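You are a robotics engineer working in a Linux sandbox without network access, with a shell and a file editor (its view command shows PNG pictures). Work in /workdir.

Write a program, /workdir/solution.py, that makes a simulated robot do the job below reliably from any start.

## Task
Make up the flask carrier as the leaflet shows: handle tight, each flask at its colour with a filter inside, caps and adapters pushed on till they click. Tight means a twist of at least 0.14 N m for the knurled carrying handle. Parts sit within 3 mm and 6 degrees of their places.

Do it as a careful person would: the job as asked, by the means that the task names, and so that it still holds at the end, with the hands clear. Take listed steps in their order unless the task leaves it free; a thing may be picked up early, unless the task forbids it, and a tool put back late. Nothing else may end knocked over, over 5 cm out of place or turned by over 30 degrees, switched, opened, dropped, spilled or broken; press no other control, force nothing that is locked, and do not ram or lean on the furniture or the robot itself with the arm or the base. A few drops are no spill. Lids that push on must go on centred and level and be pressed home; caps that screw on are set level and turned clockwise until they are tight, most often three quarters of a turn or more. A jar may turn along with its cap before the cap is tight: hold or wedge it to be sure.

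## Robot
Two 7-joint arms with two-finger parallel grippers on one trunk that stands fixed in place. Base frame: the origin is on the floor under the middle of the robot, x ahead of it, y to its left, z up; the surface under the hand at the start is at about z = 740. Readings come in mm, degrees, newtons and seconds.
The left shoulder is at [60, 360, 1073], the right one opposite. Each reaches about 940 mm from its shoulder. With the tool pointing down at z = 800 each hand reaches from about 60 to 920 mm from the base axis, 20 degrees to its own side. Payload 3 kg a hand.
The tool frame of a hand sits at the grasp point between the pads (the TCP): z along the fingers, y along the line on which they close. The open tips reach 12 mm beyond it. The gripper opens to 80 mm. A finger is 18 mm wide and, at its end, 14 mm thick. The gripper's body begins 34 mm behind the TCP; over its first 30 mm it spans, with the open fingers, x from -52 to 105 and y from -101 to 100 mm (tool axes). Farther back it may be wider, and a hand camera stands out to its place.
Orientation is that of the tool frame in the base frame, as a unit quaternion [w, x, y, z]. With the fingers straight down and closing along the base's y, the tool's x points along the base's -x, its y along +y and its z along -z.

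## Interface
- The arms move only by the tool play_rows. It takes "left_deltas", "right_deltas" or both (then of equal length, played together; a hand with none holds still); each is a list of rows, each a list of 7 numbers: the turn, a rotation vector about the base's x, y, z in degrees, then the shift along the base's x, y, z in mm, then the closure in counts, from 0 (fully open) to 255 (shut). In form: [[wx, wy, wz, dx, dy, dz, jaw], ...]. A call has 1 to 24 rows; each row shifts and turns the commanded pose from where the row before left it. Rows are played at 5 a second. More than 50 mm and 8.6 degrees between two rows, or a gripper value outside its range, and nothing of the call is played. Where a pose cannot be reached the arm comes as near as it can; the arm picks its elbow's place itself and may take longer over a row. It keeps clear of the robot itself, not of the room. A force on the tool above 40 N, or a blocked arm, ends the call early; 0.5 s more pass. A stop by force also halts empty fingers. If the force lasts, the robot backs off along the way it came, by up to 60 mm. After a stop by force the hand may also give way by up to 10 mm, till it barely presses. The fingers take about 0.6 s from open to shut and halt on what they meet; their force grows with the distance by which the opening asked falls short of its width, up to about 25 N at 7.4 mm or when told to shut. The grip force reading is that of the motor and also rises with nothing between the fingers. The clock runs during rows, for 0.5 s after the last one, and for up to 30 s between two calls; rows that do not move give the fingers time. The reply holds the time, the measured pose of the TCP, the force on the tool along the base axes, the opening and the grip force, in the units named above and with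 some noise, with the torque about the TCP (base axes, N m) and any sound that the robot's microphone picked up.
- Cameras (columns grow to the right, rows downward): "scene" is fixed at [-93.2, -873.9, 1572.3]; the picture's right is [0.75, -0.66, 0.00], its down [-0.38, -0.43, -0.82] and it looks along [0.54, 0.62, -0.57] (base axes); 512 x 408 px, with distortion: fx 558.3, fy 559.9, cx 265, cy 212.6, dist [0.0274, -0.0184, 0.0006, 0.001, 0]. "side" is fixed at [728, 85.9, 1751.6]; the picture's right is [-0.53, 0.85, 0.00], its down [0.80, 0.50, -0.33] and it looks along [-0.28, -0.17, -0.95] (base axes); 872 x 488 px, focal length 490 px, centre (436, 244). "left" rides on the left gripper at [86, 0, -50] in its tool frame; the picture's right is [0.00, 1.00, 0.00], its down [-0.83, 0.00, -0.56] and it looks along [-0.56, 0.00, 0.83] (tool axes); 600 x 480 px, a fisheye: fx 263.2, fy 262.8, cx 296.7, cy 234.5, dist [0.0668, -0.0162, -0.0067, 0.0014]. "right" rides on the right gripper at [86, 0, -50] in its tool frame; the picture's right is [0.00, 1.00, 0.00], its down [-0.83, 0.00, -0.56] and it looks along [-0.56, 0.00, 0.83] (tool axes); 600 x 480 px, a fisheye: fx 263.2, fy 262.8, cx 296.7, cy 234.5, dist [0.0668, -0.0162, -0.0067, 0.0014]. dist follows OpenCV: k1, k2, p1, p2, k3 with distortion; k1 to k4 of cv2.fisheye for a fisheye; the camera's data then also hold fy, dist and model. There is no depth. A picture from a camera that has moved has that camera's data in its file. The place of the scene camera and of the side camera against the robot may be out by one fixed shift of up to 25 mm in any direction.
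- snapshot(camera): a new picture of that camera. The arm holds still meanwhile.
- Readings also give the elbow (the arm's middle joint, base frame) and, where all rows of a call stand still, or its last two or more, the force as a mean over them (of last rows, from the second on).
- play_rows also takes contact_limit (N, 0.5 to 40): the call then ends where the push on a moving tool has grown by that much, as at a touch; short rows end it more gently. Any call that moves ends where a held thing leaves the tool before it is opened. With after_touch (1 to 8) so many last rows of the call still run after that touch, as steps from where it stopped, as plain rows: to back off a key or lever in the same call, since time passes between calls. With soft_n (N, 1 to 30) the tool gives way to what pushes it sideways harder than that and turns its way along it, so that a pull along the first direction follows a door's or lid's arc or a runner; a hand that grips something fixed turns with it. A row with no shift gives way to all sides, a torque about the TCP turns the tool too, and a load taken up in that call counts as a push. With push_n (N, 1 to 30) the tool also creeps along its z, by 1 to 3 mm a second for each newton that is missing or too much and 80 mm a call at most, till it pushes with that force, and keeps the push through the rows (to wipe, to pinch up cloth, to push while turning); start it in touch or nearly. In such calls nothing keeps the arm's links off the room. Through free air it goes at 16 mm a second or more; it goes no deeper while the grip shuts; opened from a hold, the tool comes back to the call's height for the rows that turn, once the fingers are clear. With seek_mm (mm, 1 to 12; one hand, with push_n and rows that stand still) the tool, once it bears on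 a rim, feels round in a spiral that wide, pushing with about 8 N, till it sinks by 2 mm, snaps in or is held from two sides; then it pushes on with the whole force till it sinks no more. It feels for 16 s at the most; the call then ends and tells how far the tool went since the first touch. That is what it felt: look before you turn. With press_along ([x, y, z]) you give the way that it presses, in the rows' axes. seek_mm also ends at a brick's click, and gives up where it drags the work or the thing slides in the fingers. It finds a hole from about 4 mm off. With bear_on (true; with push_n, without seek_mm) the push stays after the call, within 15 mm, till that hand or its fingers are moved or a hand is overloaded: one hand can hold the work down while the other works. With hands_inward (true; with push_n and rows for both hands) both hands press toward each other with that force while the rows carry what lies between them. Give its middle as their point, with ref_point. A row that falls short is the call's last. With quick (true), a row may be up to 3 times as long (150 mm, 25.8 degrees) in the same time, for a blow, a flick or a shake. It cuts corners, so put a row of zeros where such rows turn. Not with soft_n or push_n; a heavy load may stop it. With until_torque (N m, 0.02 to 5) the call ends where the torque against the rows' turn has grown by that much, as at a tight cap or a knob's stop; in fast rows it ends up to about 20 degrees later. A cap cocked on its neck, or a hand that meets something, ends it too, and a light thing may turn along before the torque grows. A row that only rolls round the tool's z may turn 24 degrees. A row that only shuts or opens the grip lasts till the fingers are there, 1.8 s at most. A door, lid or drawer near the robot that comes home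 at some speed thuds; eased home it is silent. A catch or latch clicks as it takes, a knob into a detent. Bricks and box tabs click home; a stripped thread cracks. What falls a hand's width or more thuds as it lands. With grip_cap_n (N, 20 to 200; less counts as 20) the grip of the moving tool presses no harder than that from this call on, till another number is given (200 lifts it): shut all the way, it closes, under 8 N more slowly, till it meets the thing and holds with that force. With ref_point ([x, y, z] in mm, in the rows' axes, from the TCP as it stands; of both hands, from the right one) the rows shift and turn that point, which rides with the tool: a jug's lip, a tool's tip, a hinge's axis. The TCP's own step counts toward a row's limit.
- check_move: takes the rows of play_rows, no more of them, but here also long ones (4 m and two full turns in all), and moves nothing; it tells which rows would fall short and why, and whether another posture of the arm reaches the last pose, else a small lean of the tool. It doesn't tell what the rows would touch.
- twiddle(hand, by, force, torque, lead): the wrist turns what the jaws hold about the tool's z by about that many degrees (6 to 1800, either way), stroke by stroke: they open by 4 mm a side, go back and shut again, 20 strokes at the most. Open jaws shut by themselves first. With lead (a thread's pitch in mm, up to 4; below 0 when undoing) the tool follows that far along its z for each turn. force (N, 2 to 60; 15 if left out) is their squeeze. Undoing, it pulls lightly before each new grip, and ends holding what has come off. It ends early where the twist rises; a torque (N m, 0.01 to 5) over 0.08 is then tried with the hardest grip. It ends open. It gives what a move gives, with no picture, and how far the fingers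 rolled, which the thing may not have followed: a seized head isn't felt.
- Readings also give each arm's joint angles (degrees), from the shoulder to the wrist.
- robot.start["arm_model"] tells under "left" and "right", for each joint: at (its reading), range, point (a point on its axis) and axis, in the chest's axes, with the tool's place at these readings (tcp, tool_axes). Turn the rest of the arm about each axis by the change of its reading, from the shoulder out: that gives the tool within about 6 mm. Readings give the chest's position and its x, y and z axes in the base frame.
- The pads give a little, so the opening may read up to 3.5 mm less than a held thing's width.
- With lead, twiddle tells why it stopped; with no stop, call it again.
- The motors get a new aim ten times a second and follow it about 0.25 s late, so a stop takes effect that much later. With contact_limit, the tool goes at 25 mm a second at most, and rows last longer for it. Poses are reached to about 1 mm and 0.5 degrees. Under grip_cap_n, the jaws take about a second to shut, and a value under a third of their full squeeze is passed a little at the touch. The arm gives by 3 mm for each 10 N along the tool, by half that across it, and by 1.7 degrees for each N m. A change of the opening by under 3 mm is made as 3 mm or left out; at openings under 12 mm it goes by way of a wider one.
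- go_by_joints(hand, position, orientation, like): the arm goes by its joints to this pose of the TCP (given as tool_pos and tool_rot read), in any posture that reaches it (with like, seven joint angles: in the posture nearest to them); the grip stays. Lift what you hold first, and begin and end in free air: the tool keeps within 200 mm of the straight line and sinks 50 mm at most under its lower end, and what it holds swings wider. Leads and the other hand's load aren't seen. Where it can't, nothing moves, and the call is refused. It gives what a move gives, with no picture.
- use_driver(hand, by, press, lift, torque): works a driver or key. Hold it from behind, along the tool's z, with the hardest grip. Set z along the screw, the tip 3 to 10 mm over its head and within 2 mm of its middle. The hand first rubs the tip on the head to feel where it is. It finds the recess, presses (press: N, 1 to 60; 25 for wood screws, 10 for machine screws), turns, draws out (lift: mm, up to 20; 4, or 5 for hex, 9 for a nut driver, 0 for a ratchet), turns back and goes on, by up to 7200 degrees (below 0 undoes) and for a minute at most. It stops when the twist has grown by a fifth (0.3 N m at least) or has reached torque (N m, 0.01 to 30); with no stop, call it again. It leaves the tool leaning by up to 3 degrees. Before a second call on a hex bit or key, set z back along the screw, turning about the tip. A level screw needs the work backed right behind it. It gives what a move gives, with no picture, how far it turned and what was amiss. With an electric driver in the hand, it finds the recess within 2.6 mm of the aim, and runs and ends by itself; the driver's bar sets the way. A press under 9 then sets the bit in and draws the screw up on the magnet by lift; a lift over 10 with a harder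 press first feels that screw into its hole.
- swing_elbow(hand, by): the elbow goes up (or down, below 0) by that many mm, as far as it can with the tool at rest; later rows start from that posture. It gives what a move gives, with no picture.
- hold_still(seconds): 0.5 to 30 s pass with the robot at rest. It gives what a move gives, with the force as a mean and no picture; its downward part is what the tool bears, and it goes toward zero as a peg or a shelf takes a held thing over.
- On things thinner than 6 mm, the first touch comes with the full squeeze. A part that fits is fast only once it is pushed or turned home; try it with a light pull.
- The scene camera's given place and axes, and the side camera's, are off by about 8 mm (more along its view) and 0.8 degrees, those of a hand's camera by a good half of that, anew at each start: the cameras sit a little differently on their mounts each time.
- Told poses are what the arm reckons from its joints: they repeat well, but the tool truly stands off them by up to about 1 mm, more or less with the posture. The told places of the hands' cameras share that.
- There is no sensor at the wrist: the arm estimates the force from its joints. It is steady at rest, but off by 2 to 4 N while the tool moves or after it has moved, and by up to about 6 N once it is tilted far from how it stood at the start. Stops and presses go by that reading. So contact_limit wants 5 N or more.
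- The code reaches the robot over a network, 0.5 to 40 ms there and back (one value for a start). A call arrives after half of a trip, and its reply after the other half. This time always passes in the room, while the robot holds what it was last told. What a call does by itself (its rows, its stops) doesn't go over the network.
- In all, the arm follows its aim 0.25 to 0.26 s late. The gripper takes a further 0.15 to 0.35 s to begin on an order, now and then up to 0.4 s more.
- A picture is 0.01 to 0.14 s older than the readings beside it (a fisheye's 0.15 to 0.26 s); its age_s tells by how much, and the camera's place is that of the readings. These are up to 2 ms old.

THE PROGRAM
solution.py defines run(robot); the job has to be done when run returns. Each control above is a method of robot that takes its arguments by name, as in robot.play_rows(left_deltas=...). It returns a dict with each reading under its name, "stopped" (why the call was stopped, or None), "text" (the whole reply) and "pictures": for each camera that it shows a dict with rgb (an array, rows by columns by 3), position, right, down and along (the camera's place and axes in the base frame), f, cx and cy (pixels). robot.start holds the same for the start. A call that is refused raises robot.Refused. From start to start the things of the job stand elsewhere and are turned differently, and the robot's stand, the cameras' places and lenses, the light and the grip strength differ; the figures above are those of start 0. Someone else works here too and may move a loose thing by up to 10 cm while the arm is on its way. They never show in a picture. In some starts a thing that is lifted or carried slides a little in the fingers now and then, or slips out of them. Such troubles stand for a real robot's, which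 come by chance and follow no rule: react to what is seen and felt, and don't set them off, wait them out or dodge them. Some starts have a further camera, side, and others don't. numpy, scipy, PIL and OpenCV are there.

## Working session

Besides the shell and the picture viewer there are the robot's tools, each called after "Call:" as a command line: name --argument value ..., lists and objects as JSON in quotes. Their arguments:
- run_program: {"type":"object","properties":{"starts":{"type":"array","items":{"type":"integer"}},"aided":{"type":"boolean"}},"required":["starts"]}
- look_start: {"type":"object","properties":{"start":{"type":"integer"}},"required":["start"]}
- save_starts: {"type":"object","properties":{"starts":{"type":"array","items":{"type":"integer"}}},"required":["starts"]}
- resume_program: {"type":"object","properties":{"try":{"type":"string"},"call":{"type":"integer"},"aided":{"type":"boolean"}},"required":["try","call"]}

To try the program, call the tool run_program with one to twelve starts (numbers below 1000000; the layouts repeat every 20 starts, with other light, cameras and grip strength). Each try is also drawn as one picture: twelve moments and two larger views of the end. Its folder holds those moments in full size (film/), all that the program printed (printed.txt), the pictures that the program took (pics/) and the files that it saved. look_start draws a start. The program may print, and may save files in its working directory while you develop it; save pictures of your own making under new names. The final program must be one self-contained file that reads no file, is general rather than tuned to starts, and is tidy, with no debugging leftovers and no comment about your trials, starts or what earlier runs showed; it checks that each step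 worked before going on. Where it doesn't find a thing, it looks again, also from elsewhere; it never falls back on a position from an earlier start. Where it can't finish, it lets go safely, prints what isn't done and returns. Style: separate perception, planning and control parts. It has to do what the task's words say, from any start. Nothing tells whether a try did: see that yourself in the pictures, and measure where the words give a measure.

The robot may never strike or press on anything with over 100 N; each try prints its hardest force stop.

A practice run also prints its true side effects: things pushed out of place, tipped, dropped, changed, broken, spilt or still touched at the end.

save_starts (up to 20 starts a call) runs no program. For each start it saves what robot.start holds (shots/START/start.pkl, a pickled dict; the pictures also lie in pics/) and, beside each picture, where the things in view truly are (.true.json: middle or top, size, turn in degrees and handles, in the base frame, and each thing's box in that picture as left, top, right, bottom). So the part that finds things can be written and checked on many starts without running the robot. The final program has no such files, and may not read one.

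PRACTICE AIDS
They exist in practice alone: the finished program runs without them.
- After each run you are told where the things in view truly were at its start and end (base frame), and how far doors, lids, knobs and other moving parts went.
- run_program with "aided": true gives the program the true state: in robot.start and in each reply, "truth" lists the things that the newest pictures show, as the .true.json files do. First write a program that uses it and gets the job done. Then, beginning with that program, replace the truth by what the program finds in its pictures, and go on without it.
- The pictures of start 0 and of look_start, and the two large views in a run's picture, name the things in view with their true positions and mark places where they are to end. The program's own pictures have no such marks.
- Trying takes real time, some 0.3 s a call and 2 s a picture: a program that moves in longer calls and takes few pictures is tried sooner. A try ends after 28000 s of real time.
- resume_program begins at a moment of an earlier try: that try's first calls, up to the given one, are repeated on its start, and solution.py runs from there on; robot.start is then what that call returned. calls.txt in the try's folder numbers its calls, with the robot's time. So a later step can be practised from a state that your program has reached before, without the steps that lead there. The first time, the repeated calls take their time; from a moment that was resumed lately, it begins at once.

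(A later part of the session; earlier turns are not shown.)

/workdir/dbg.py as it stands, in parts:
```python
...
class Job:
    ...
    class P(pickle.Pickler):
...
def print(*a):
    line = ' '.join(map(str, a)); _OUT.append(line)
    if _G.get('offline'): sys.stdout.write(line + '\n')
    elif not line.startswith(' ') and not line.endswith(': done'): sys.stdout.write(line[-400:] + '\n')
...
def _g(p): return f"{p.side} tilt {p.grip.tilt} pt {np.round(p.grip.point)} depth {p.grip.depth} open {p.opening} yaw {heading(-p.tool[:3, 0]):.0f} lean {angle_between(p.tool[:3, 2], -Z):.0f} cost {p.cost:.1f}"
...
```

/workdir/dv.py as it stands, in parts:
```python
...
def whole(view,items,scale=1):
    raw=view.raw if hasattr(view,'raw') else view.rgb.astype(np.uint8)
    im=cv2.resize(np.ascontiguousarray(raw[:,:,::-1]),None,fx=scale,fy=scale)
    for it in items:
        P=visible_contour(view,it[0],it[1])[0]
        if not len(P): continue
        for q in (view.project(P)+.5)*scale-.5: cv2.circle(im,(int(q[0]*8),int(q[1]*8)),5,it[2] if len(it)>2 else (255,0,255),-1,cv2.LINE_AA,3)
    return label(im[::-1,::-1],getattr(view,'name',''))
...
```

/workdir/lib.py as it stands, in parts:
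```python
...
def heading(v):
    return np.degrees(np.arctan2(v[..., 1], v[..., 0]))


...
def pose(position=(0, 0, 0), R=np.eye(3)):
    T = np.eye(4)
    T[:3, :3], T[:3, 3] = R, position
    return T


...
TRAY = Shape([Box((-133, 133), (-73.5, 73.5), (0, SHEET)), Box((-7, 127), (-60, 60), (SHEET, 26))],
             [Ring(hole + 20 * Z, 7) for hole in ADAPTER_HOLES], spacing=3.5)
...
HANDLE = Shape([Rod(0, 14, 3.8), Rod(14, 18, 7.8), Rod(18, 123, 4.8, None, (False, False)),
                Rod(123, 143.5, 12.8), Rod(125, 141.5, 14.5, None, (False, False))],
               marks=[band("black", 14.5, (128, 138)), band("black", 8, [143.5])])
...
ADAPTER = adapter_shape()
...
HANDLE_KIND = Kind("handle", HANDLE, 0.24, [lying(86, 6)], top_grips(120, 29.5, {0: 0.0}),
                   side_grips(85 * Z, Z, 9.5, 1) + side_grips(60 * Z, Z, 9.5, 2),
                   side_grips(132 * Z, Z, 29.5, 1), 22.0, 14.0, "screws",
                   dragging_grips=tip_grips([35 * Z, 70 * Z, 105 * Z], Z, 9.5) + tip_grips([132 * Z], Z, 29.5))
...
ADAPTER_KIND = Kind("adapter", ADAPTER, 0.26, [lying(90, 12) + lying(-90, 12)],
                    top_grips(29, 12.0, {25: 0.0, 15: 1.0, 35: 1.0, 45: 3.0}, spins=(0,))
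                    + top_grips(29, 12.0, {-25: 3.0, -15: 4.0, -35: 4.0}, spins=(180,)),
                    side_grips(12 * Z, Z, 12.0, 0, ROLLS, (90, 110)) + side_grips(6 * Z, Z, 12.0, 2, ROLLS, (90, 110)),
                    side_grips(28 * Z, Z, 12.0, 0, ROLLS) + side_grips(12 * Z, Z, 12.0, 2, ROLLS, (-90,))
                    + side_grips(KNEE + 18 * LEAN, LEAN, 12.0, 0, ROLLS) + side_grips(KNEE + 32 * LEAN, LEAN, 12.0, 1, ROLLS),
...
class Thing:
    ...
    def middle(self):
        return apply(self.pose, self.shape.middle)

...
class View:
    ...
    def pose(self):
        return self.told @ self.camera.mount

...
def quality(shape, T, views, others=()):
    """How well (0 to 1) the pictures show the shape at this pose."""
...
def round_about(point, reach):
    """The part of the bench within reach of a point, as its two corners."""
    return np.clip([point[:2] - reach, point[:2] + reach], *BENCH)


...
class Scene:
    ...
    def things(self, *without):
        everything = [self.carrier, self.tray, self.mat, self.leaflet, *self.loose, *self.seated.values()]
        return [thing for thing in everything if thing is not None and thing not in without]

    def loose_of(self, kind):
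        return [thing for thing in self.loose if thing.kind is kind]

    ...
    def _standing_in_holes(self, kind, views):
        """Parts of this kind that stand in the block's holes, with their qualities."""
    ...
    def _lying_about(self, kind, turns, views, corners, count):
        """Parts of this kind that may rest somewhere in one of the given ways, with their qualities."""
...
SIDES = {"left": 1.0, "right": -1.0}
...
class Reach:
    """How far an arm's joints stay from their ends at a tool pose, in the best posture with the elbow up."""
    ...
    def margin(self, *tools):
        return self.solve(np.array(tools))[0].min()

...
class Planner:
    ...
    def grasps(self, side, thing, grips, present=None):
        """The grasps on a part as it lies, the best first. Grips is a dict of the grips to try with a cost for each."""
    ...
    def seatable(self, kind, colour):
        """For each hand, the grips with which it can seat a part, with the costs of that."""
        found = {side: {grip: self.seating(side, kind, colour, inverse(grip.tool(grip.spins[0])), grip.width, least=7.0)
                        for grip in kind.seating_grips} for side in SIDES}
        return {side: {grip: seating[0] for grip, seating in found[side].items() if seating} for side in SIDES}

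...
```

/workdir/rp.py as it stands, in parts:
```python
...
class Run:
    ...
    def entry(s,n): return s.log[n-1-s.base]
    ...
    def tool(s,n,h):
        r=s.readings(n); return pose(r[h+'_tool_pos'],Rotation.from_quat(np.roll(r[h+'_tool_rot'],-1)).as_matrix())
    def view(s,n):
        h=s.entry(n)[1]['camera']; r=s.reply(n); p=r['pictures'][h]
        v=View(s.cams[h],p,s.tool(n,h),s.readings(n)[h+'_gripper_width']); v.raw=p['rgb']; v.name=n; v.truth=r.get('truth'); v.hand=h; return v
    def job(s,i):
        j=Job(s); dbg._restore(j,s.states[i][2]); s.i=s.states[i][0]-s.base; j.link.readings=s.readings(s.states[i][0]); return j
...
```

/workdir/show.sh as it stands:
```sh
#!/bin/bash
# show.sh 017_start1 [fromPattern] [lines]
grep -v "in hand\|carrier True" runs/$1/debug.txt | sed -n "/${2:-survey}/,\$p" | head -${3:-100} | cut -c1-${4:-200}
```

```bash
cd /workdir && cat > t18.py <<'E'
from rp import *
for run,h,rs in (('017_start7','right',[(794,808)]),('017_start1','left',[(640,646),(657,665),(683,708)])):
  R=Run(run)
  print(np.array(R.start['arm_model'][h]['range']).tolist())
  for a,b in rs:
    for n in range(a,b):
        e=R.entry(n)
        if e[0]=='snapshot' or h+'_deltas' not in e[1]: continue
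        r=e[2]; T=R.tool(n,h); print(n,len(e[1][h+'_deltas']),T[:3,3].round(0),'z',T[:3,2].round(2).tolist(),'yaw',round(heading(-T[:3,0])),np.round(r[h+'_joint angles']).astype(int).tolist(),str(r.get('stopped'))[:60], 'm',round(Reach(h,R.start['arm_model'][h],np.array(R.start['chest position'])).margin(T)))
    print()
E
python3 t18.py; grep -l check_move *.py runs/*/calls.txt; grep -h -A3 "check_move\|fall short\|would" runs/00*/printed.txt | head -30 | cut -c1-400
```

```text
[[-164.0, 164.0], [-99.0, 99.0], [-164.0, 164.0], [6.0, 174.0], [-164.0, 164.0], [-33.0, 179.0], [-209.0, 119.0]]
794 6 [677. -89. 754.] z [-0.02, 0.01, -1.0] yaw 154 [-14, 63, 45, 91, -53, 51, -103] None m 53
795 2 [678. -89. 754.] z [-0.01, -0.0, -1.0] yaw 155 [-14, 62, 45, 90, -53, 51, -103] None m 53
796 3 [678. -89. 754.] z [-0.01, -0.0, -1.0] yaw 155 [-14, 62, 45, 90, -53, 51, -103] None m 53
797 7 [677. -89. 808.] z [-0.02, -0.0, -1.0] yaw 155 [-17, 58, 49, 93, -51, 55, -104] None m 57
799 18 [ 412. -189.  791.] z [-0.01, 0.06, -1.0] yaw -174 [-49, 34, 59, 150, -69, 27, -115] None m 40
800 6 [ 412. -189.  761.] z [-0.01, 0.06, -1.0] yaw -174 [-42, 38, 51, 148, -77, 26, -109] None m 41
801 3 [ 412. -189.  761.] z [-0.01, 0.06, -1.0] yaw -173 [-42, 38, 51, 148, -77, 26, -109] None m 41
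802 5 [ 411. -192.  820.] z [-0.01, 0.06, -1.0] yaw -173 [-58, 31, 69, 153, -61, 29, -120] None m 40
803 24 [ 406. -341.  940.] z [-0.0, 0.03, -1.0] yaw -95 [-100, 99, 103, 156, -80, 102, -209] None m 20
804 2 [ 406. -340.  940.] z [-0.0, 0.03, -1.0] yaw -94 [-100, 99, 104, 156, -80, 102, -209] None m 20
805 18 [ 406. -340.  940.] z [-0.0, 0.03, -1.0] yaw -94 [-100, 99, 103, 156, -80, 102, -209] None m 20
806 15 [ 406. -340.  942.] z [-0.01, 0.02, -1.0] yaw -94 [-99, 98, 104, 156, -80, 102, -209] None m 20
807 18 [ 406. -340.  943.] z [-0.01, 0.02, -1.0] yaw -94 [-99, 98, 104, 156, -80, 102, -209] None m 20

[[-164.0, 164.0], [-99.0, 99.0], [-164.0, 164.0], [6.0, 174.0], [-164.0, 164.0], [-33.0, 179.0], [-209.0, 119.0]]
642 4 [ 506.   55. 1009.] z [-0.13, -0.99, -0.02] yaw 175 [38, 15, -26, 133, 97, 92, -168] None m 36
645 3 [ 508.   55. 1008.] z [-0.16, -0.99, -0.01] yaw 172 [40, 17, -29, 131, 96, 95, -168] None m 9

660 24 [ 415. -174.  798.] z [-0.07, 0.01, -1.0] yaw -52 [74, 42, -19, 102, 24, 43, -12] None m 69
661 2 [ 414. -173.  785.] z [-0.07, 0.01, -1.0] yaw -52 [74, 43, -20, 102, 25, 42, -13] None m 69
662 6 [ 414. -174.  754.] z [-0.07, 0.01, -1.0] yaw -52 [73, 47, -18, 100, 26, 40, -13] None m 67
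663 3 [ 414. -175.  754.] z [-0.07, 0.0, -1.0] yaw -52 [73, 47, -18, 101, 26, 40, -13] None m 67
664 5 [ 418. -175.  815.] z [-0.07, 0.0, -1.0] yaw -52 [74, 40, -20, 102, 23, 44, -11] None m 69

683 3 [ 508.   89. 1029.] z [-0.08, -0.97, -0.21] yaw -3 [108, -72, -91, 143, 13, 24, -1] None m 51
686 4 [ 505.   59. 1021.] z [-0.09, -0.97, -0.21] yaw -4 [114, -74, -92, 142, 12, 20, 0] None m 40
689 2 [ 507.   60. 1021.] z [-0.1, -0.97, -0.2] yaw -4 [114, -74, -92, 142, 12, 21, 0] None m 43
690 4 [ 503.   29. 1015.] z [-0.09, -0.98, -0.2] yaw -4 [119, -75, -93, 141, 12, 16, -1] None m 31
691 2 [ 502.   28. 1014.] z [-0.09, -0.98, -0.2] yaw -4 [119, -75, -93, 141, 12, 16, -1] None m 30
692 2 [ 503.   29. 1015.] z [-0.1, -0.97, -0.21] yaw -4 [119, -75, -93, 140, 12, 17, -1] None m 33
693 2 [ 503.   29. 1014.] z [-0.09, -0.98, -0.2] yaw -4 [119, -75, -93, 141, 12, 16, -1] None m 30
694 6 [ 500.    1. 1008.] z [-0.09, -0.98, -0.2] yaw -4 [124, -76, -94, 140, 12, 13, -2] None m 28
695 2 [ 501.    1. 1010.] z [-0.09, -0.97, -0.21] yaw -4 [124, -76, -94, 139, 13, 13, -1] None m 31
696 3 [ 500.    1. 1009.] z [-0.09, -0.97, -0.21] yaw -4 [124, -76, -94, 140, 13, 13, -1] None m 31
704 22 [ 433. -155. 1009.] z [-0.02, -0.23, -0.97] yaw 22 [164, -54, -96, 109, -54, 61, 107] None m 54
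705 18 [ 432. -156. 1001.] z [-0.02, -0.23, -0.97] yaw 22 [164, -66, -90, 108, -66, 70, 112] None m 54
707 12 [ 433. -156. 1001.] z [-0.02, -0.23, -0.97] yaw 22 [164, -66, -90, 108, -66, 70, 112] None m 54

runs/010_start4/calls.txt
runs/011_start4/calls.txt
```

```bash
cd /workdir && grep -h "check_move\|go_by\|swing_el" runs/*/calls.txt | cut -c1-250 | head -12; ls runs/010_start4 runs/011_start4; head -c 2500 runs/010_start4/printed.txt; echo; head -c 2500 runs/011_start4/printed.txt
```

```text
111 194.3 s check_move
177 328.8 s check_move
190 344.8 s check_move
runs/010_start4:
calls.txt
film
film.png
pics
printed.txt
solution.py

runs/011_start4:
calls.txt
film
film.png
pics
printed.txt
shots.pkl
solution.py
 t 135.0 p [546.5, 7.4, 893.0] eul [ 0.8  0.5 -1.3] F [1.2, 0.7, -1.7] T [-0.08, 0.08, -0.05] w 29.5 23.1 stop None []
-2.4:0.22 -3.9:0.27(-97.0,7.0) -5.5:0.22 -7.0:0.30(-100.0,7.0) -8.6:0.30 -9.8:0.22(-102.0,7.0) -11.4:0.44 -12.9:0.29(-103.0,7.0) -14.4:0.28 -16.0:0.20(-103.0,7.0) -17.2:0.28 -19.0:0.26(-103.0,7.0) -20.5:0.15 -22.3:0.20(-103.0,7.0) -23.4:0.23 -24.7:0.26(-103.0,7.0) -26.3:0.44 -27.7:0.53(-103.0,7.0) -29.0:0.47 -30.5:0.39(-103.0,7.0) -32.4:0.29 -34.0:0.29(-103.0,7.0) -35.6:0.38 -36.6:0.36(-103.0,7.0) -38.4:0.23 -39.8:0.30(-103.0,7.0)
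-39.2:-0.19 -38.1:-0.22(-102.0,7.0) -36.6:-0.21 -34.9:-0.21(-99.0,7.0) -33.4:-0.13 -31.8:-0.22(-96.0,7.0) -30.3:-0.17 -28.7:-0.16(-93.0,7.0) -27.2:-0.18 -25.8:-0.19(-90.0,7.0) -24.4:-0.21 -22.6:-0.18(-87.0,7.0) -21.3:-0.09 -19.8:0.07(-84.0,7.0) -18.2:0.00 -16.7:-0.03(-81.0,7.0) -15.2:0.00 -13.3:-0.05(-78.0,7.0) -12.2:0.00 -10.2:0.05(-75.0,7.0) -8.9:0.06 -7.6:-0.04(-72.0,7.0) -5.8:0.10 -4.5:0.08(-69.0,7.0) -3.2:0.02 -1.5:0.03(-66.0,7.0)
{'stopped': None, 'text': 'right hand would fall short: row 3, 4 (row 3: joint 7 at its end (1 is at the shoulder); short by 0.0 mm and 50.0 degrees; no clear posture reaches the last pose from here)', 'right hand would fall short': 'row 3, 4 (row 3: joint 7 at its end (1 is at the shoulder); short by 0.0 mm and 50.0 degrees; no clear posture reaches the last pose from here)', 'pictures': {}}

 875.4:-1 874.4:-1 874.3:2 874.3:4 874.3:8 874.2:9 874.2:11
   TRUTH [('white fi', [499.0, 2.0, 854.0], -95.0, 0), ('white fi', [594.0, 13.0, 854.0], -93.0, 0)]
A t 319.3 p [520.5, 3.4, 1032.8] eul [ -0.7 -45.   90.5] F [0.3, -0.8, -1.3] T [-0.13, 0.03, 0.15] w 12.0 0.1 stop None []
B t 321.2 p [520.1, 109.5, 1128.7] eul [-47.5 -17.3  18.3] F [0.9, -0.4, 2.3] T [0.28, 0.4, -0.17] w 28.5 0.0 stop None []
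-1 50 49.8 49.8 None [0.1, 1.0, 2.0] [25.8, -11.8, 9.0, 140.3, 81.7, 17.8, -27.4]
-1 25 24.7 24.7 None [0.4, 2.3, 2.8] [27.1, -8.1, 9.9, 138.4, 87.8, 16.1, -32.5]
-1 10 10.0 10.0 None [-0.3, 2.6, 2.9] [27.7, -5.9, 10.6, 137.0, 89.6, 15.1, -33.7]
-1 0 0.1 1.3 None [0.8, 2.2, 2.8] [28.2, -4.5, 11.1, 136.2, 93.2, 13.7, -36.5]
-1 -8 -8.2 8.3 None [1.0, 2.0, 1.7] [28.4, -3.0, 11.4, 135.1, 95.9, 13.5, -39.7]
every row is in reach
A t 330.6 p [520.3, 2.2, 1031.4] eul [  0.2 -45.2  90.2] F [-0.1, -0.8, 0.4] T [-0.14, 0.05, 0.08] w 12.0 0.1 stop None []
B t 337.4 p [519.5, 107.8, 1129.8] eul [ 47.6 -17.1 162. ] F [0.8, 3.2, 1.7] T [-0.07, 0.16, 0.11] w 28.5 0.1 stop None []
1 50 49.3 49.3 None [0.1, 1.7, 1.1] [33.2, 7.3, -16.8, 113.1, 49.7, 83.9, -191.0]
1 25 25.1 25.1 None [-1.7, 1.4, 2.2] [34.1, 8.6, -15.7, 113.9, 51.3, 80.6, -191.6]
1 10 9.7 9.8 None [-1.5, 1.9, 4.0] [34.7, 9.9, -14.9, 113.5, 51.5, 79.3, -191.8]
1 0 0.5 1.2 None [-0.7, 0.4, 2.5] [34.6, 11.3, -14.5, 112.9, 52.4, 79.3, -192.1]
1 -8 -8.1 8.2 None [-0.1, 1.1, 2.3] [35.0, 11.6, -14.1, 113.1, 53.2, 77.9, -192.2]
every row is in reach
```

```bash
cd /workdir && ./show.sh 017_start5 survey 26 170; cat > t18.py <<'E'
from rp import *
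import time
R=Run('017_start5')
j=R.job(0); P=j.planner
S=P.seatable(HANDLE_KIND,None); print({s:{g.tilt:int(c) for g,c in S[s].items()} for s in S})
th=j.scene.loose_of(HANDLE_KIND)[0]; print(th.pose.round(2), j.scene.tray.pose.round(2))
for name in ('seating_grips','passing_grips','moving_grips','dragging_grips'):
    for s in SIDES: print(name,s,[dbg._g(g) for g in itertools.islice(P.grasps(s,th,dict.fromkeys(getattr(HANDLE_KIND,name),0.)),2)])
ims=[whole(R.view(n),[(HANDLE,th.pose),(TRAY,j.scene.tray.pose)]) for n in R.snaps[-3:]]
cv2.imwrite('v/a.png',mosaic(ims,3))
E
python3 t18.py
```

```text
   #39 t125 survey cpu 67 {'left': [3.8, 6.0, 4.1], 'right': [2.4, 1.0, 3.1]} fixtures [[649.0, -204.0, 753.0], [654.0, 292.0, 743.0], [935.0, 16.0, 869.0]]
       carrier  at [662.  104.2 758. ] tilt 0.0 | err [ 0.  -0.8  0. ] true tilt 0
       handle  at [ 789.5 -188.3  752.8] tilt 87.6 | err [-8.5 -0.3  1.8] true tilt 86
       filter  at [ 545.9 -169.6  753.8] tilt 1.8 | err [ 0.9 -0.6  0.8] true tilt 0
       filter  at [ 598.8 -208.2  754. ] tilt 2.5 | err [ 0.8 -0.2  1. ] true tilt 0
       filter  at [ 546.2 -241.   754.1] tilt 4.2 | err [ 1.2 -1.   1.1] true tilt 0
       filter  at [ 677.6 -289.4  749.1] tilt 13.2 | err [ 0.6 -0.4 -1.9] true tilt 19
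       cap  at [551.  331.1 767.8] tilt 1.0 | err [ 1.  -0.9 -1.2] true tilt 0
       cap  at [618.7 332.8 767.5] tilt 0.8 | err [ 0.7 -1.2 -1.5] true tilt 0
       cap  at [553.2 247.2 767.6] tilt 1.1 | err [ 0.2 -0.8 -1.4] true tilt 0
       cap  at [621.  248.9 767.5] tilt 1.0
       red flask  at [754.4 336.6 799.3] tilt 0.1 | err [ 0.4 -0.4  0.3] true tilt 0
       blue flask  at [688.4 335.2 798.9] tilt 0.2 | err [ 0.4 -0.8 -0.1] true tilt 0
       yellow flask  at [756.7 252.7 799.1] tilt 0.1 | err [-0.3 -0.3  0.1] true tilt 0
       green flask  at [691.  251.  799.3] tilt 0.1 | err [ 0.  -1.   0.3] true tilt 0
       adapter  at [ 906.5 -178.   750.9] tilt 99.6
       adapter hole at [ 742.  -162.5  788.7] tilt 4.0 | err [-0.   0.5 -1.3] true tilt 4
       adapter hole at [ 741.9 -246.3  788.8] tilt 3.9
   #39 t125 == state 0: handle
handle: no way to take it was found
   #39 t125 == state 1: handle
   #43 t140 discover handle True 1 5s
handle: no way to take it was found
   #43 t140 == state 2: handle
   #47 t154 discover handle True 1 5s
handle: no way to take it was found
{'left': {0: 0}, 'right': {0: 3}}
[[   0.    -1.     0.1  778.9]
 [   0.     0.1    1.  -259.2]
 [  -1.     0.     0.   749.8]
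 [   0.     0.     0.     1. ]] [[   1.     0.     0.   649.2]
 [  -0.     1.    -0.  -204.5]
 [  -0.     0.     1.   740. ]
 [   0.     0.     0.     1. ]]
seating_grips left []
seating_grips right []
passing_grips left []
passing_grips right []
moving_grips left []
moving_grips right []
dragging_grips left []
dragging_grips right []
```

View /workdir/v/a.png

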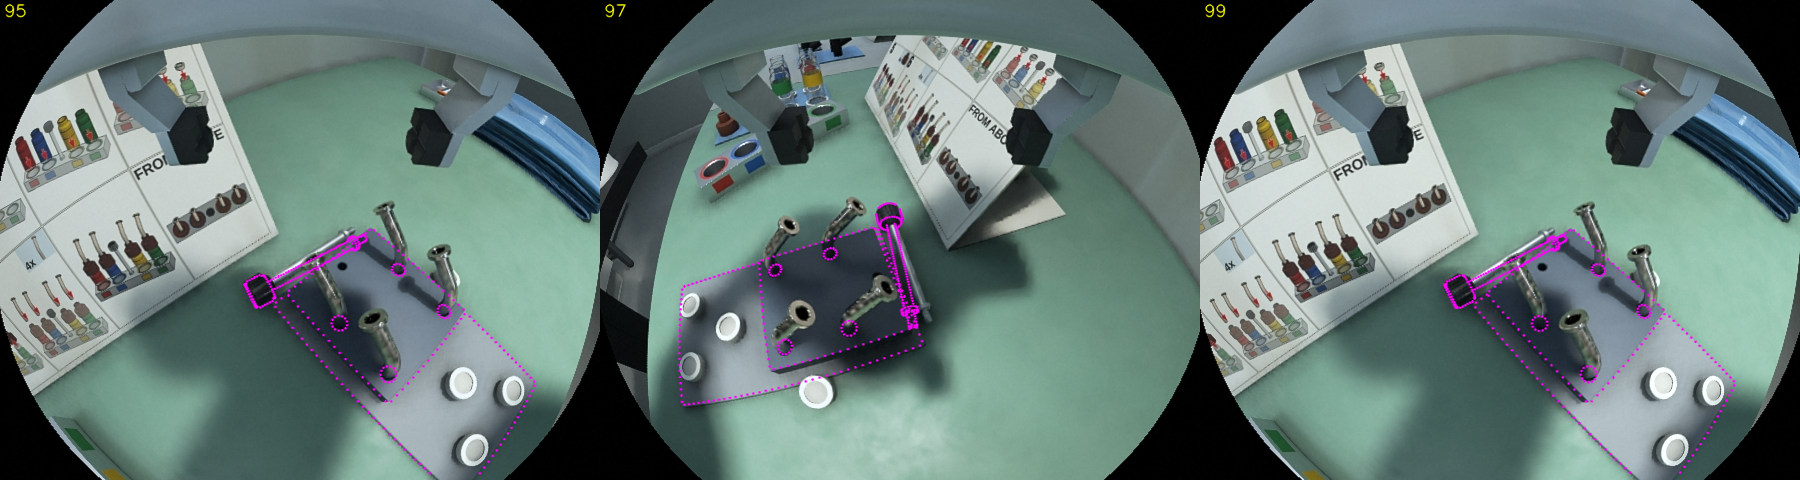

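```bash
cd /workdir && cat > t18.py <<'E'
from rp import *
import time
R=Run('017_start5')
j=R.job(0); sc=j.scene
print([(n,R.entry(n)[1]['camera']) for n in R.snaps if n<40])
ns=[n for n in R.snaps if n<40 and R.entry(n)[1]['camera']=='right']
V=[R.view(n) for n in ns[2:5]+ns[:1]]
keep=sc.loose; sc.loose=[]
for q,t in sc._standing_in_holes(ADAPTER_KIND,V): print('hole',round(q,2),t.middle,t.tilt,[round(quality(ADAPTER,t.pose,[v],sc.things()),2) for v in V])
for q,t in sc._lying_about(HANDLE_KIND,HANDLE_KIND.rests[0],V,round_about(sc.tray.middle,210),1): print('handle',round(q,2),t.middle,t.pose[:3,2].round(2).tolist())
ims=[whole(v,[(t.shape,t.pose) for t in keep if t.middle[1]<0]) for v in V]
cv2.imwrite('v/a.png',mosaic(ims,2))
E
python3 t18.py
```

```text
[(3, 'right'), (5, 'right'), (7, 'right'), (9, 'right'), (11, 'right'), (14, 'left'), (16, 'left'), (18, 'left'), (20, 'left'), (22, 'left'), (25, 'right'), (27, 'right'), (29, 'right'), (31, 'right'), (33, 'right'), (35, 'right'), (37, 'right'), (39, 'right')]
hole 0.23 [ 680.8 -246.2  788.5] 4.771674627880766 [np.float64(0.17), np.float64(0.22), np.float64(0.24), np.float64(0.3)]
hole 0.21 [ 680.5 -162.7  788.6] 4.261194408647296 [np.float64(0.18), np.float64(0.26), np.float64(0.24), np.float64(0.17)]
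hole 0.2 [ 742.  -246.5  788.7] 4.160987479279732 [np.float64(0.22), np.float64(0.19), np.float64(0.18), np.float64(0.22)]
hole 0.23 [ 742.5 -162.3  788.5] 4.469651279880019 [np.float64(0.28), np.float64(0.19), np.float64(0.21), np.float64(0.24)]
handle 0.32 [ 796.2 -188.3  750.7] [0.03, 1.0, 0.08]
handle 0.31 [ 799.  -187.8  748.2] [-0.01, 0.99, 0.11]
handle 0.34 [ 789.9 -188.4  752.6] [0.14, 0.99, 0.05]
handle 0.23 [ 778.6 -195.3  771.5] [-0.04, 0.99, 0.1]
handle 0.21 [ 794.6 -200.9  749.1] [0.02, 0.99, 0.13]
handle 0.32 [ 797.5 -188.1  749.5] [0.02, 1.0, 0.09]
handle 0.19 [ 769.2 -197.   778.7] [0.1, 1.0, -0.01]
```

View /workdir/v/a.png

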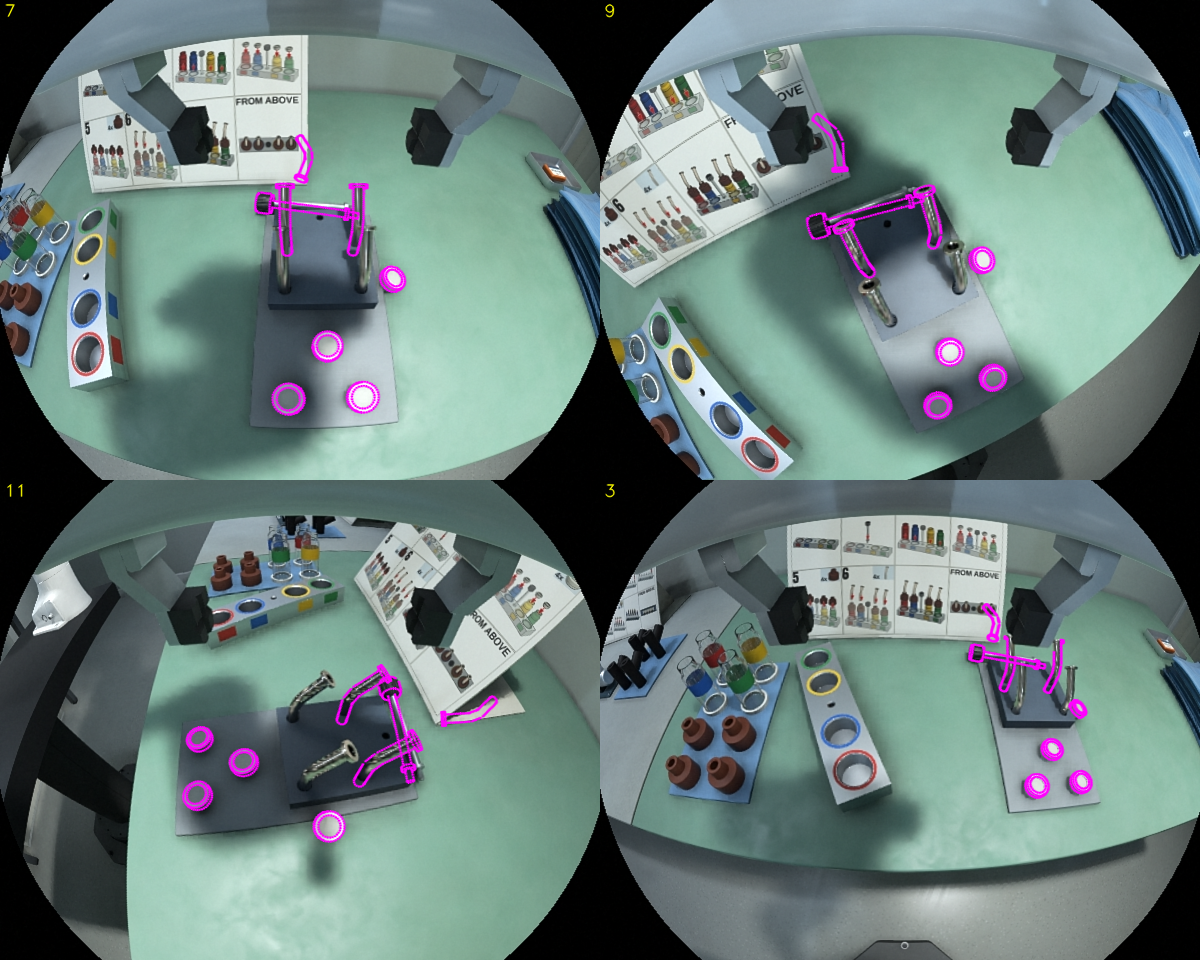

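```bash
cd /workdir && grep -h "carrier True\|carrier False" runs/017_start*/debug.txt | awk '{print $4,$6}' | sort | uniq -c | awk '{printf "%s:%s(%s) ",$2,$3,$1}'; echo; grep -B3 -A6 "carrier False" runs/017_start6/debug.txt | cut -c1-170; grep -v "in hand\|carrier True\|support" runs/017_start6/debug.txt | sed -n '/adapter at red/,$p' | cut -c1-200 | grep -v "NEW POS" | head -70
```

```text
False:0.27(1) False:0.28(1) True:0.28(1) True:0.32(1) True:0.36(1) True:0.39(1) True:0.41(1) True:0.42(2) True:0.43(2) True:0.46(2) True:0.48(1) True:0.49(1) True:0.50(1) True:0.52(1) True:0.53(1) True:0.54(1) True:0.56(1) True:0.57(4) True:0.58(1) True:0.59(3) True:0.61(1) True:0.62(2) True:0.63(5) True:0.64(3) True:0.65(4) True:0.67(3) True:0.68(4) True:0.70(1) True:0.71(3) True:0.72(3) True:0.73(2) True:0.74(3) True:0.75(6) True:0.76(9) True:0.77(5) True:0.78(1) True:0.79(5) True:0.80(2) True:0.81(2) True:0.82(2) True:0.83(1) True:0.85(1) True:0.86(1) True:0.88(1) 
   #198 t425 carrier True q 0.39 yaw -152.4 at [545.8 -63.2 758. ] tilt 0.0 | err [ 0.8 -0.2 -0. ] true tilt 0
   #200 t427    in hand: true [ 0.5  1.1 52. ] tilt 1 believed [-0.6  0.3 52.7] w 30.5
   #200 t427 held q 0.56 moved [-0.1  0.3 -0.2] at [ 450.3 -112.8  841.5] tilt 0.3 | err [ 1.3  0.2 -0.5] true tilt 1
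   #200 t427 carrier False q 0.28 yaw -152.4 at [545.8 -63.2 758. ] tilt 0.0 | err [ 0.8 -0.2 -0. ] true tilt 0
   #203 t431    in hand: true [ 0.   1.1 51.6] tilt 7 believed [-0.7  0.6 52.5] w 30.5
   #205 t436    in hand: true [-0.   0.8 51.3] tilt 7 believed [-0.7  0.6 52.5] w 30.5
green flask at green: the carrier was not where it had been
   #205 t436 == state 5: green flask at green
   #207 t442    in hand: true [-0.   0.9 51.8] tilt 0 believed [-0.7  0.6 52.5] w 30.5
   #207 t442 held q 0.58 moved [-0.2 -0.1 -0.1] at [ 450.  -111.9  873.5] tilt 0.3 | err [ 1.   0.1 -0.5] true tilt 0
--
   #302 t567 support yellow flask q 0.46 at [504.7 -84.7 800.7] tilt 0.1 | err [ 1.7  0.3 -0.3] true tilt 0
   #304 t568    in hand: true [ 2.   0.8 11.7] tilt 5 believed [ 2.5 -0.1 11.4] w 28.8
   #304 t568 held q 0.54 moved [ 0.1 -0.   0.2] at [504. -85. 873.] tilt 0.6 | err [-0. -1.  0.] true tilt 5
   #304 t568 carrier False q 0.27 yaw -152.6 at [547.1 -63.1 758. ] tilt 0.0 | err [ 2.1 -0.1 -0. ] true tilt 0
   #307 t572    in hand: true [ 2.   0.5 12.1] tilt 15 believed [ 2.5 -0.1 11.6] w 28.8
filter at yellow: the carrier was not where it had been
   #307 t572 == state 9: filter at yellow
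   #309 t579    in hand: true [ 1.9  0.1 12. ] tilt 5 believed [ 2.5 -0.1 11.6] w 28.8
   #309 t579 held q 0.55 moved [-0.1 -0.  -0.1] at [503.6 -83.5 906.3] tilt 0.5 | err [-0.4 -0.5  0.3] true tilt 5
   #309 t579 carrier True q 0.54 yaw -152.6 at [546.2 -63.4 758. ] tilt 0.0 | err [ 1.2 -0.4 -0. ] true tilt 0
   #519 t850 == state 15: adapter at red
   #519 t850 choose 16.5s right tilt 15 pt [ 0.  0. 43.] depth 0.0 open 30.0 yaw 1 lean 10 cost 5.3
   #521 t870 confirm True q 0.50 at [ 581.4 -397.2  789. ] tilt 4.4 | err [ 0.4 -0.2 -1. ] true tilt 4
   #529 t880 took w 11.8 F 41.7 right tilt 15 pt [ 0.  0. 43.] depth 0.0 open 30.0 yaw 1 lean 11 cost 5.2
   #532 t886 held q 0.72 moved [-1.6 -1.   0.4] at [649.4 -31.4 974.8] tilt 1.2 | err [ 0.4 -2.4 -1.2] true tilt 1
   #534 t888 held q 0.62 moved [-0.   0.3 -0. ] at [649.2 -31.4 942.6] tilt 0.4 | err [ 1.2 -2.4 -0.4] true tilt 2
   #553 t908 [play_rows] stopped=None heard=snap
   #557 t913 lower 0.3 True 932.8:1 931.7:1 929.3:2 927.1:2 925.2:3 922.9:3 921.4:5 917.4:4 915.4:6 914.5:8 913.8:10 913.5:12 913.2:13 912.8:15 908.9:11* 908.9:12 908.9:14 908.8:15 908.8:10 F [-1.8 -0
   #561 t918 seated adapter True q 0.62 dz 0.6 yaw -0.2 true 0.6 at [650.3 -31.1 910.6] tilt 0.1 | err [ 0.3 -2.1 -0.4] true tilt 1
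   #561 t918 == state 16: adapter at blue
   #561 t918 choose 21.8s right tilt 15 pt [ 0.  0. 43.] depth 0.0 open 30.0 yaw -1 lean 11 cost 6.3
   #564 t944 confirm True q 0.49 at [ 642.7 -313.1  789.1] tilt 4.0 | err [-0.3 -0.1 -0.9] true tilt 4
   #570 t952 took w 11.8 F 42.0 right tilt 15 pt [ 0.  0. 43.] depth 0.0 open 30.0 yaw -0 lean 11 cost 6.2
   #573 t958 held q 0.62 moved [-0.1 -0.  -0.1] at [596.5 -58.  975.1] tilt 0.0 | err [0.5 0.  0.1] true tilt 1
   #575 t960 held q 0.63 moved [-0.1 -0.3 -0.1] at [596.9 -57.6 942.4] tilt 0.2 | err [-0.1 -0.6 -0.6] true tilt 1
   #596 t983 [play_rows] stopped=None heard=snap
   #599 t986 lower 0.2 True 933.8:1 931.6:1 929.6:1 928.2:1 926.1:0 924.4:1 921.7:4 917.9:5 915.9:6 915.0:9 914.8:9 914.4:10 914.0:11 913.4:13 913.3:13 912.9:15 909.1:11* 909.1:12 909.0:16 909.0:8 F [
   #603 t991 seated adapter True q 0.69 dz 0.2 yaw -0.2 true -0.5 at [596.9 -57.9 910.3] tilt 0.1 | err [-0.1 -0.9  0.3] true tilt 1
   #603 t991 == state 17: adapter at yellow
   #603 t991 choose 22.8s right tilt 90 pt [ 0.  0. 12.] depth 6 open 19.0 yaw 172 lean 6 cost 21.1
   #609 t1026 confirm True q 0.34 at [ 554.9 -274.5  749.1] tilt 94.0 | err [-0.1 -1.5 -2.9] true tilt 103
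   #611 t1028 confirm True q 0.38 at [ 555.7 -274.8  748.2] tilt 93.2 | err [ 0.7 -1.8 -3.8] true tilt 103
   #619 t1039 took w 11.5 F 42.0 right tilt -90 pt [ 0. 16. 63.] depth 10 open 30.0 yaw 176 lean 7 cost 40.7
   #622 t1044 let lie at [ 548.8 -235.2  748. ] tilt 90.0 | err [-6.2 37.8 -4. ] true tilt 103
   #622 t1044 == state 18: adapter at yellow
   #622 t1044 choose 25.1s right tilt 90 pt [ 0. 23. 70.] depth 7.5 open 30.0 yaw -4 lean 7 cost 32.5
   #626 t1077 confirm True q 0.43 at [ 549.1 -237.3  748.1] tilt 89.3 | err [ 0.1 -1.3 -0.9] true tilt 92
   #628 t1080 confirm True q 0.46 at [ 549.2 -237.6  747.7] tilt 89.1 | err [ 0.2 -1.6 -1.3] true tilt 92
   #630 t1083 confirm True q 0.47 at [ 549.3 -237.   747.9] tilt 88.8 | err [ 0.3 -1.  -1.1] true tilt 92
   #636 t1093 took w 11.3 F 42.3 right tilt 90 pt [ 0. 23. 70.] depth 7.5 open 30.0 yaw -6 lean 8 cost 32.1
   #638 t1095 held q 0.54 moved [-0. -0. -1.] at [ 548.8 -237.1  803. ] tilt 91.4 | err [ 0.8 -1.1 -0. ] true tilt 92
   #638 t1095 show None
   #638 t1095 hand_over False 0.0s
   #642 t1104 let lie at [ 454.7 -348.   754. ] tilt 90.0
   #642 t1104 set_down True 1.1s at [ 454.7 -348.   754. ] tilt 90.0
   #642 t1104 == state 19: adapter at yellow
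   #642 t1104 choose 24.6s right tilt 90 pt [0. 0. 6.] depth 7.5 open 30.0 yaw 52 lean 7 cost 20.3
   #646 t1133 confirm True q 0.54 at [ 452.8 -347.4  755.5] tilt 89.9 | err [-0.2 -0.4  0.5] true tilt 92
   #653 t1142 took w 11.3 F 42.2 right tilt 90 pt [ 0.  0. 12.] depth 6 open 30.0 yaw 52 lean 6 cost 17.1
   #655 t1144 held q 0.36 moved [-1.9 -0.   1.7] at [ 454.  -346.2  807.5] tilt 91.9 | err [ 0.   0.8 -1.5] true tilt 92
   #660 t1153 held q 0.48 moved [ 0.1  0.1 -0.5] at [ 509.1  -12.2 1000.4] tilt 63.3 | err [ 1.1 -0.2  0.4] true tilt 63
   #663 t1155 held q 0.54 moved [ 0.1  0.  -0.3] at [ 508.9  -12.4 1000.6] tilt 63.3 | err [ 0.9 -0.4  0.6] true tilt 63
   #663 t1155 show left tilt 25 pt [ 0.  0. 44.] depth 0.0 open 30.0 yaw -32 lean 50 cost 3.3
   #668 t1162 took w 11.8 F 42.4 left tilt 25 pt [ 0.  0. 44.] depth 0.0 open 30.0 yaw -32 lean 50 cost 3.3
   #672 t1165 held q 0.57 moved [-0.2 -0.3  0.2] at [ 508.9  -12.8 1000.6] tilt 63.2 | err [ 0.9  0.2 -0.4] true tilt 63
   #673 t1167 hand_over True 1.2s
   #673 t1167 == state 20: adapter at yellow
   #676 t1173 held q 0.57 moved [0.1 0.  0.2] at [ 511.1 -101.2  974.5] tilt 0.2 | err [0.1 0.8 0.5] true tilt 0
   #678 t1174 held q 0.57 moved [ 0.  -0.1  0.2] at [ 511.6 -101.4  941.9] tilt 0.4 | err [ 0.6  0.6 -0.1] true tilt 0
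   #697 t1195 [play_rows] stopped=None heard=snap
   #701 t1200 lower 0.6 True 934.5:4 932.3:3 930.0:4 928.9:4 926.4:4 924.2:4 922.9:7 918.1:6 916.5:9 915.8:11 915.5:12 915.1:14 914.6:16 914.5:16 910.6:12* 910.5:14 910.4:16 910.4:18 910.4:12 F [-0.6 
   #705 t1204 seated adapter True q 0.58 dz 0.3 yaw 0.7 true 1.6 at [ 511.3 -101.9  910.4] tilt 0.2 | err [-0.7  0.1 -0.6] true tilt 0
   #705 t1204 == state 21: adapter at green
   #705 t1204 choose 3.1s right tilt 90 pt [ 0. 23. 70.] depth 6 open 30.0 yaw -30 lean 4 cost 32.4
   #710 t1217 confirm True q 0.40 at [ 653.6 -458.   749.6] tilt 90.6
   #716 t1229 took w 11.3 F 42.0 right tilt 90 pt [ 0. 23. 70.] depth 6 open 30.0 yaw -30 lean 7 cost 31.9
   #718 t1231 held q 0.54 moved [0.1 0.1 2. ] at [ 653.5 -457.5  801.1] tilt 86.3
   #718 t1231 show None
   #718 t1231 hand_over False 0.0s
   #720 t1238 [play_rows] stopped=stopped in row 7 (right hand): the force on the tool changed by as much as was asked; the commanded pose now lies on the row's line, as far along as t heard=None
   #723 t1242 let lie at [ 454.5 -358.   754. ] tilt 90.0
   #723 t1242 set_down True 2.6s at [ 454.5 -358.   754. ] tilt 90.0
   #723 t1242 == state 22: adapter at green
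   #723 t1242 choose 1.4s right tilt 90 pt [ 0. 13. 60.] depth 7.5 open 30.0 yaw -38 lean 7 cost 32.1
   #727 t1250 confirm True q 0.52 at [ 453.9 -358.3  756. ] tilt 90.9
   #729 t1253 confirm True q 0.60 at [ 453.9 -358.2  755.2] tilt 91.2
   #737 t1263 took w 11.3 F 41.8 right tilt 90 pt [ 0.  0. 12.] depth 6 open 30.0 yaw 5 lean 3 cost 17.1
   #739 t1265 held q 0.36 moved [ 0.  -0.1  0.4] at [ 453.8 -358.4  808.2] tilt 91.8
   #744 t1274 held q 0.44 moved [-0. -0.  0.] at [ 515.4   -6.9 1007.3] tilt 48.6
   #747 t1276 held q 0.49 moved [ 0.  -0.   0.1] at [ 515.4   -6.8 1007.2] tilt 48.8
```

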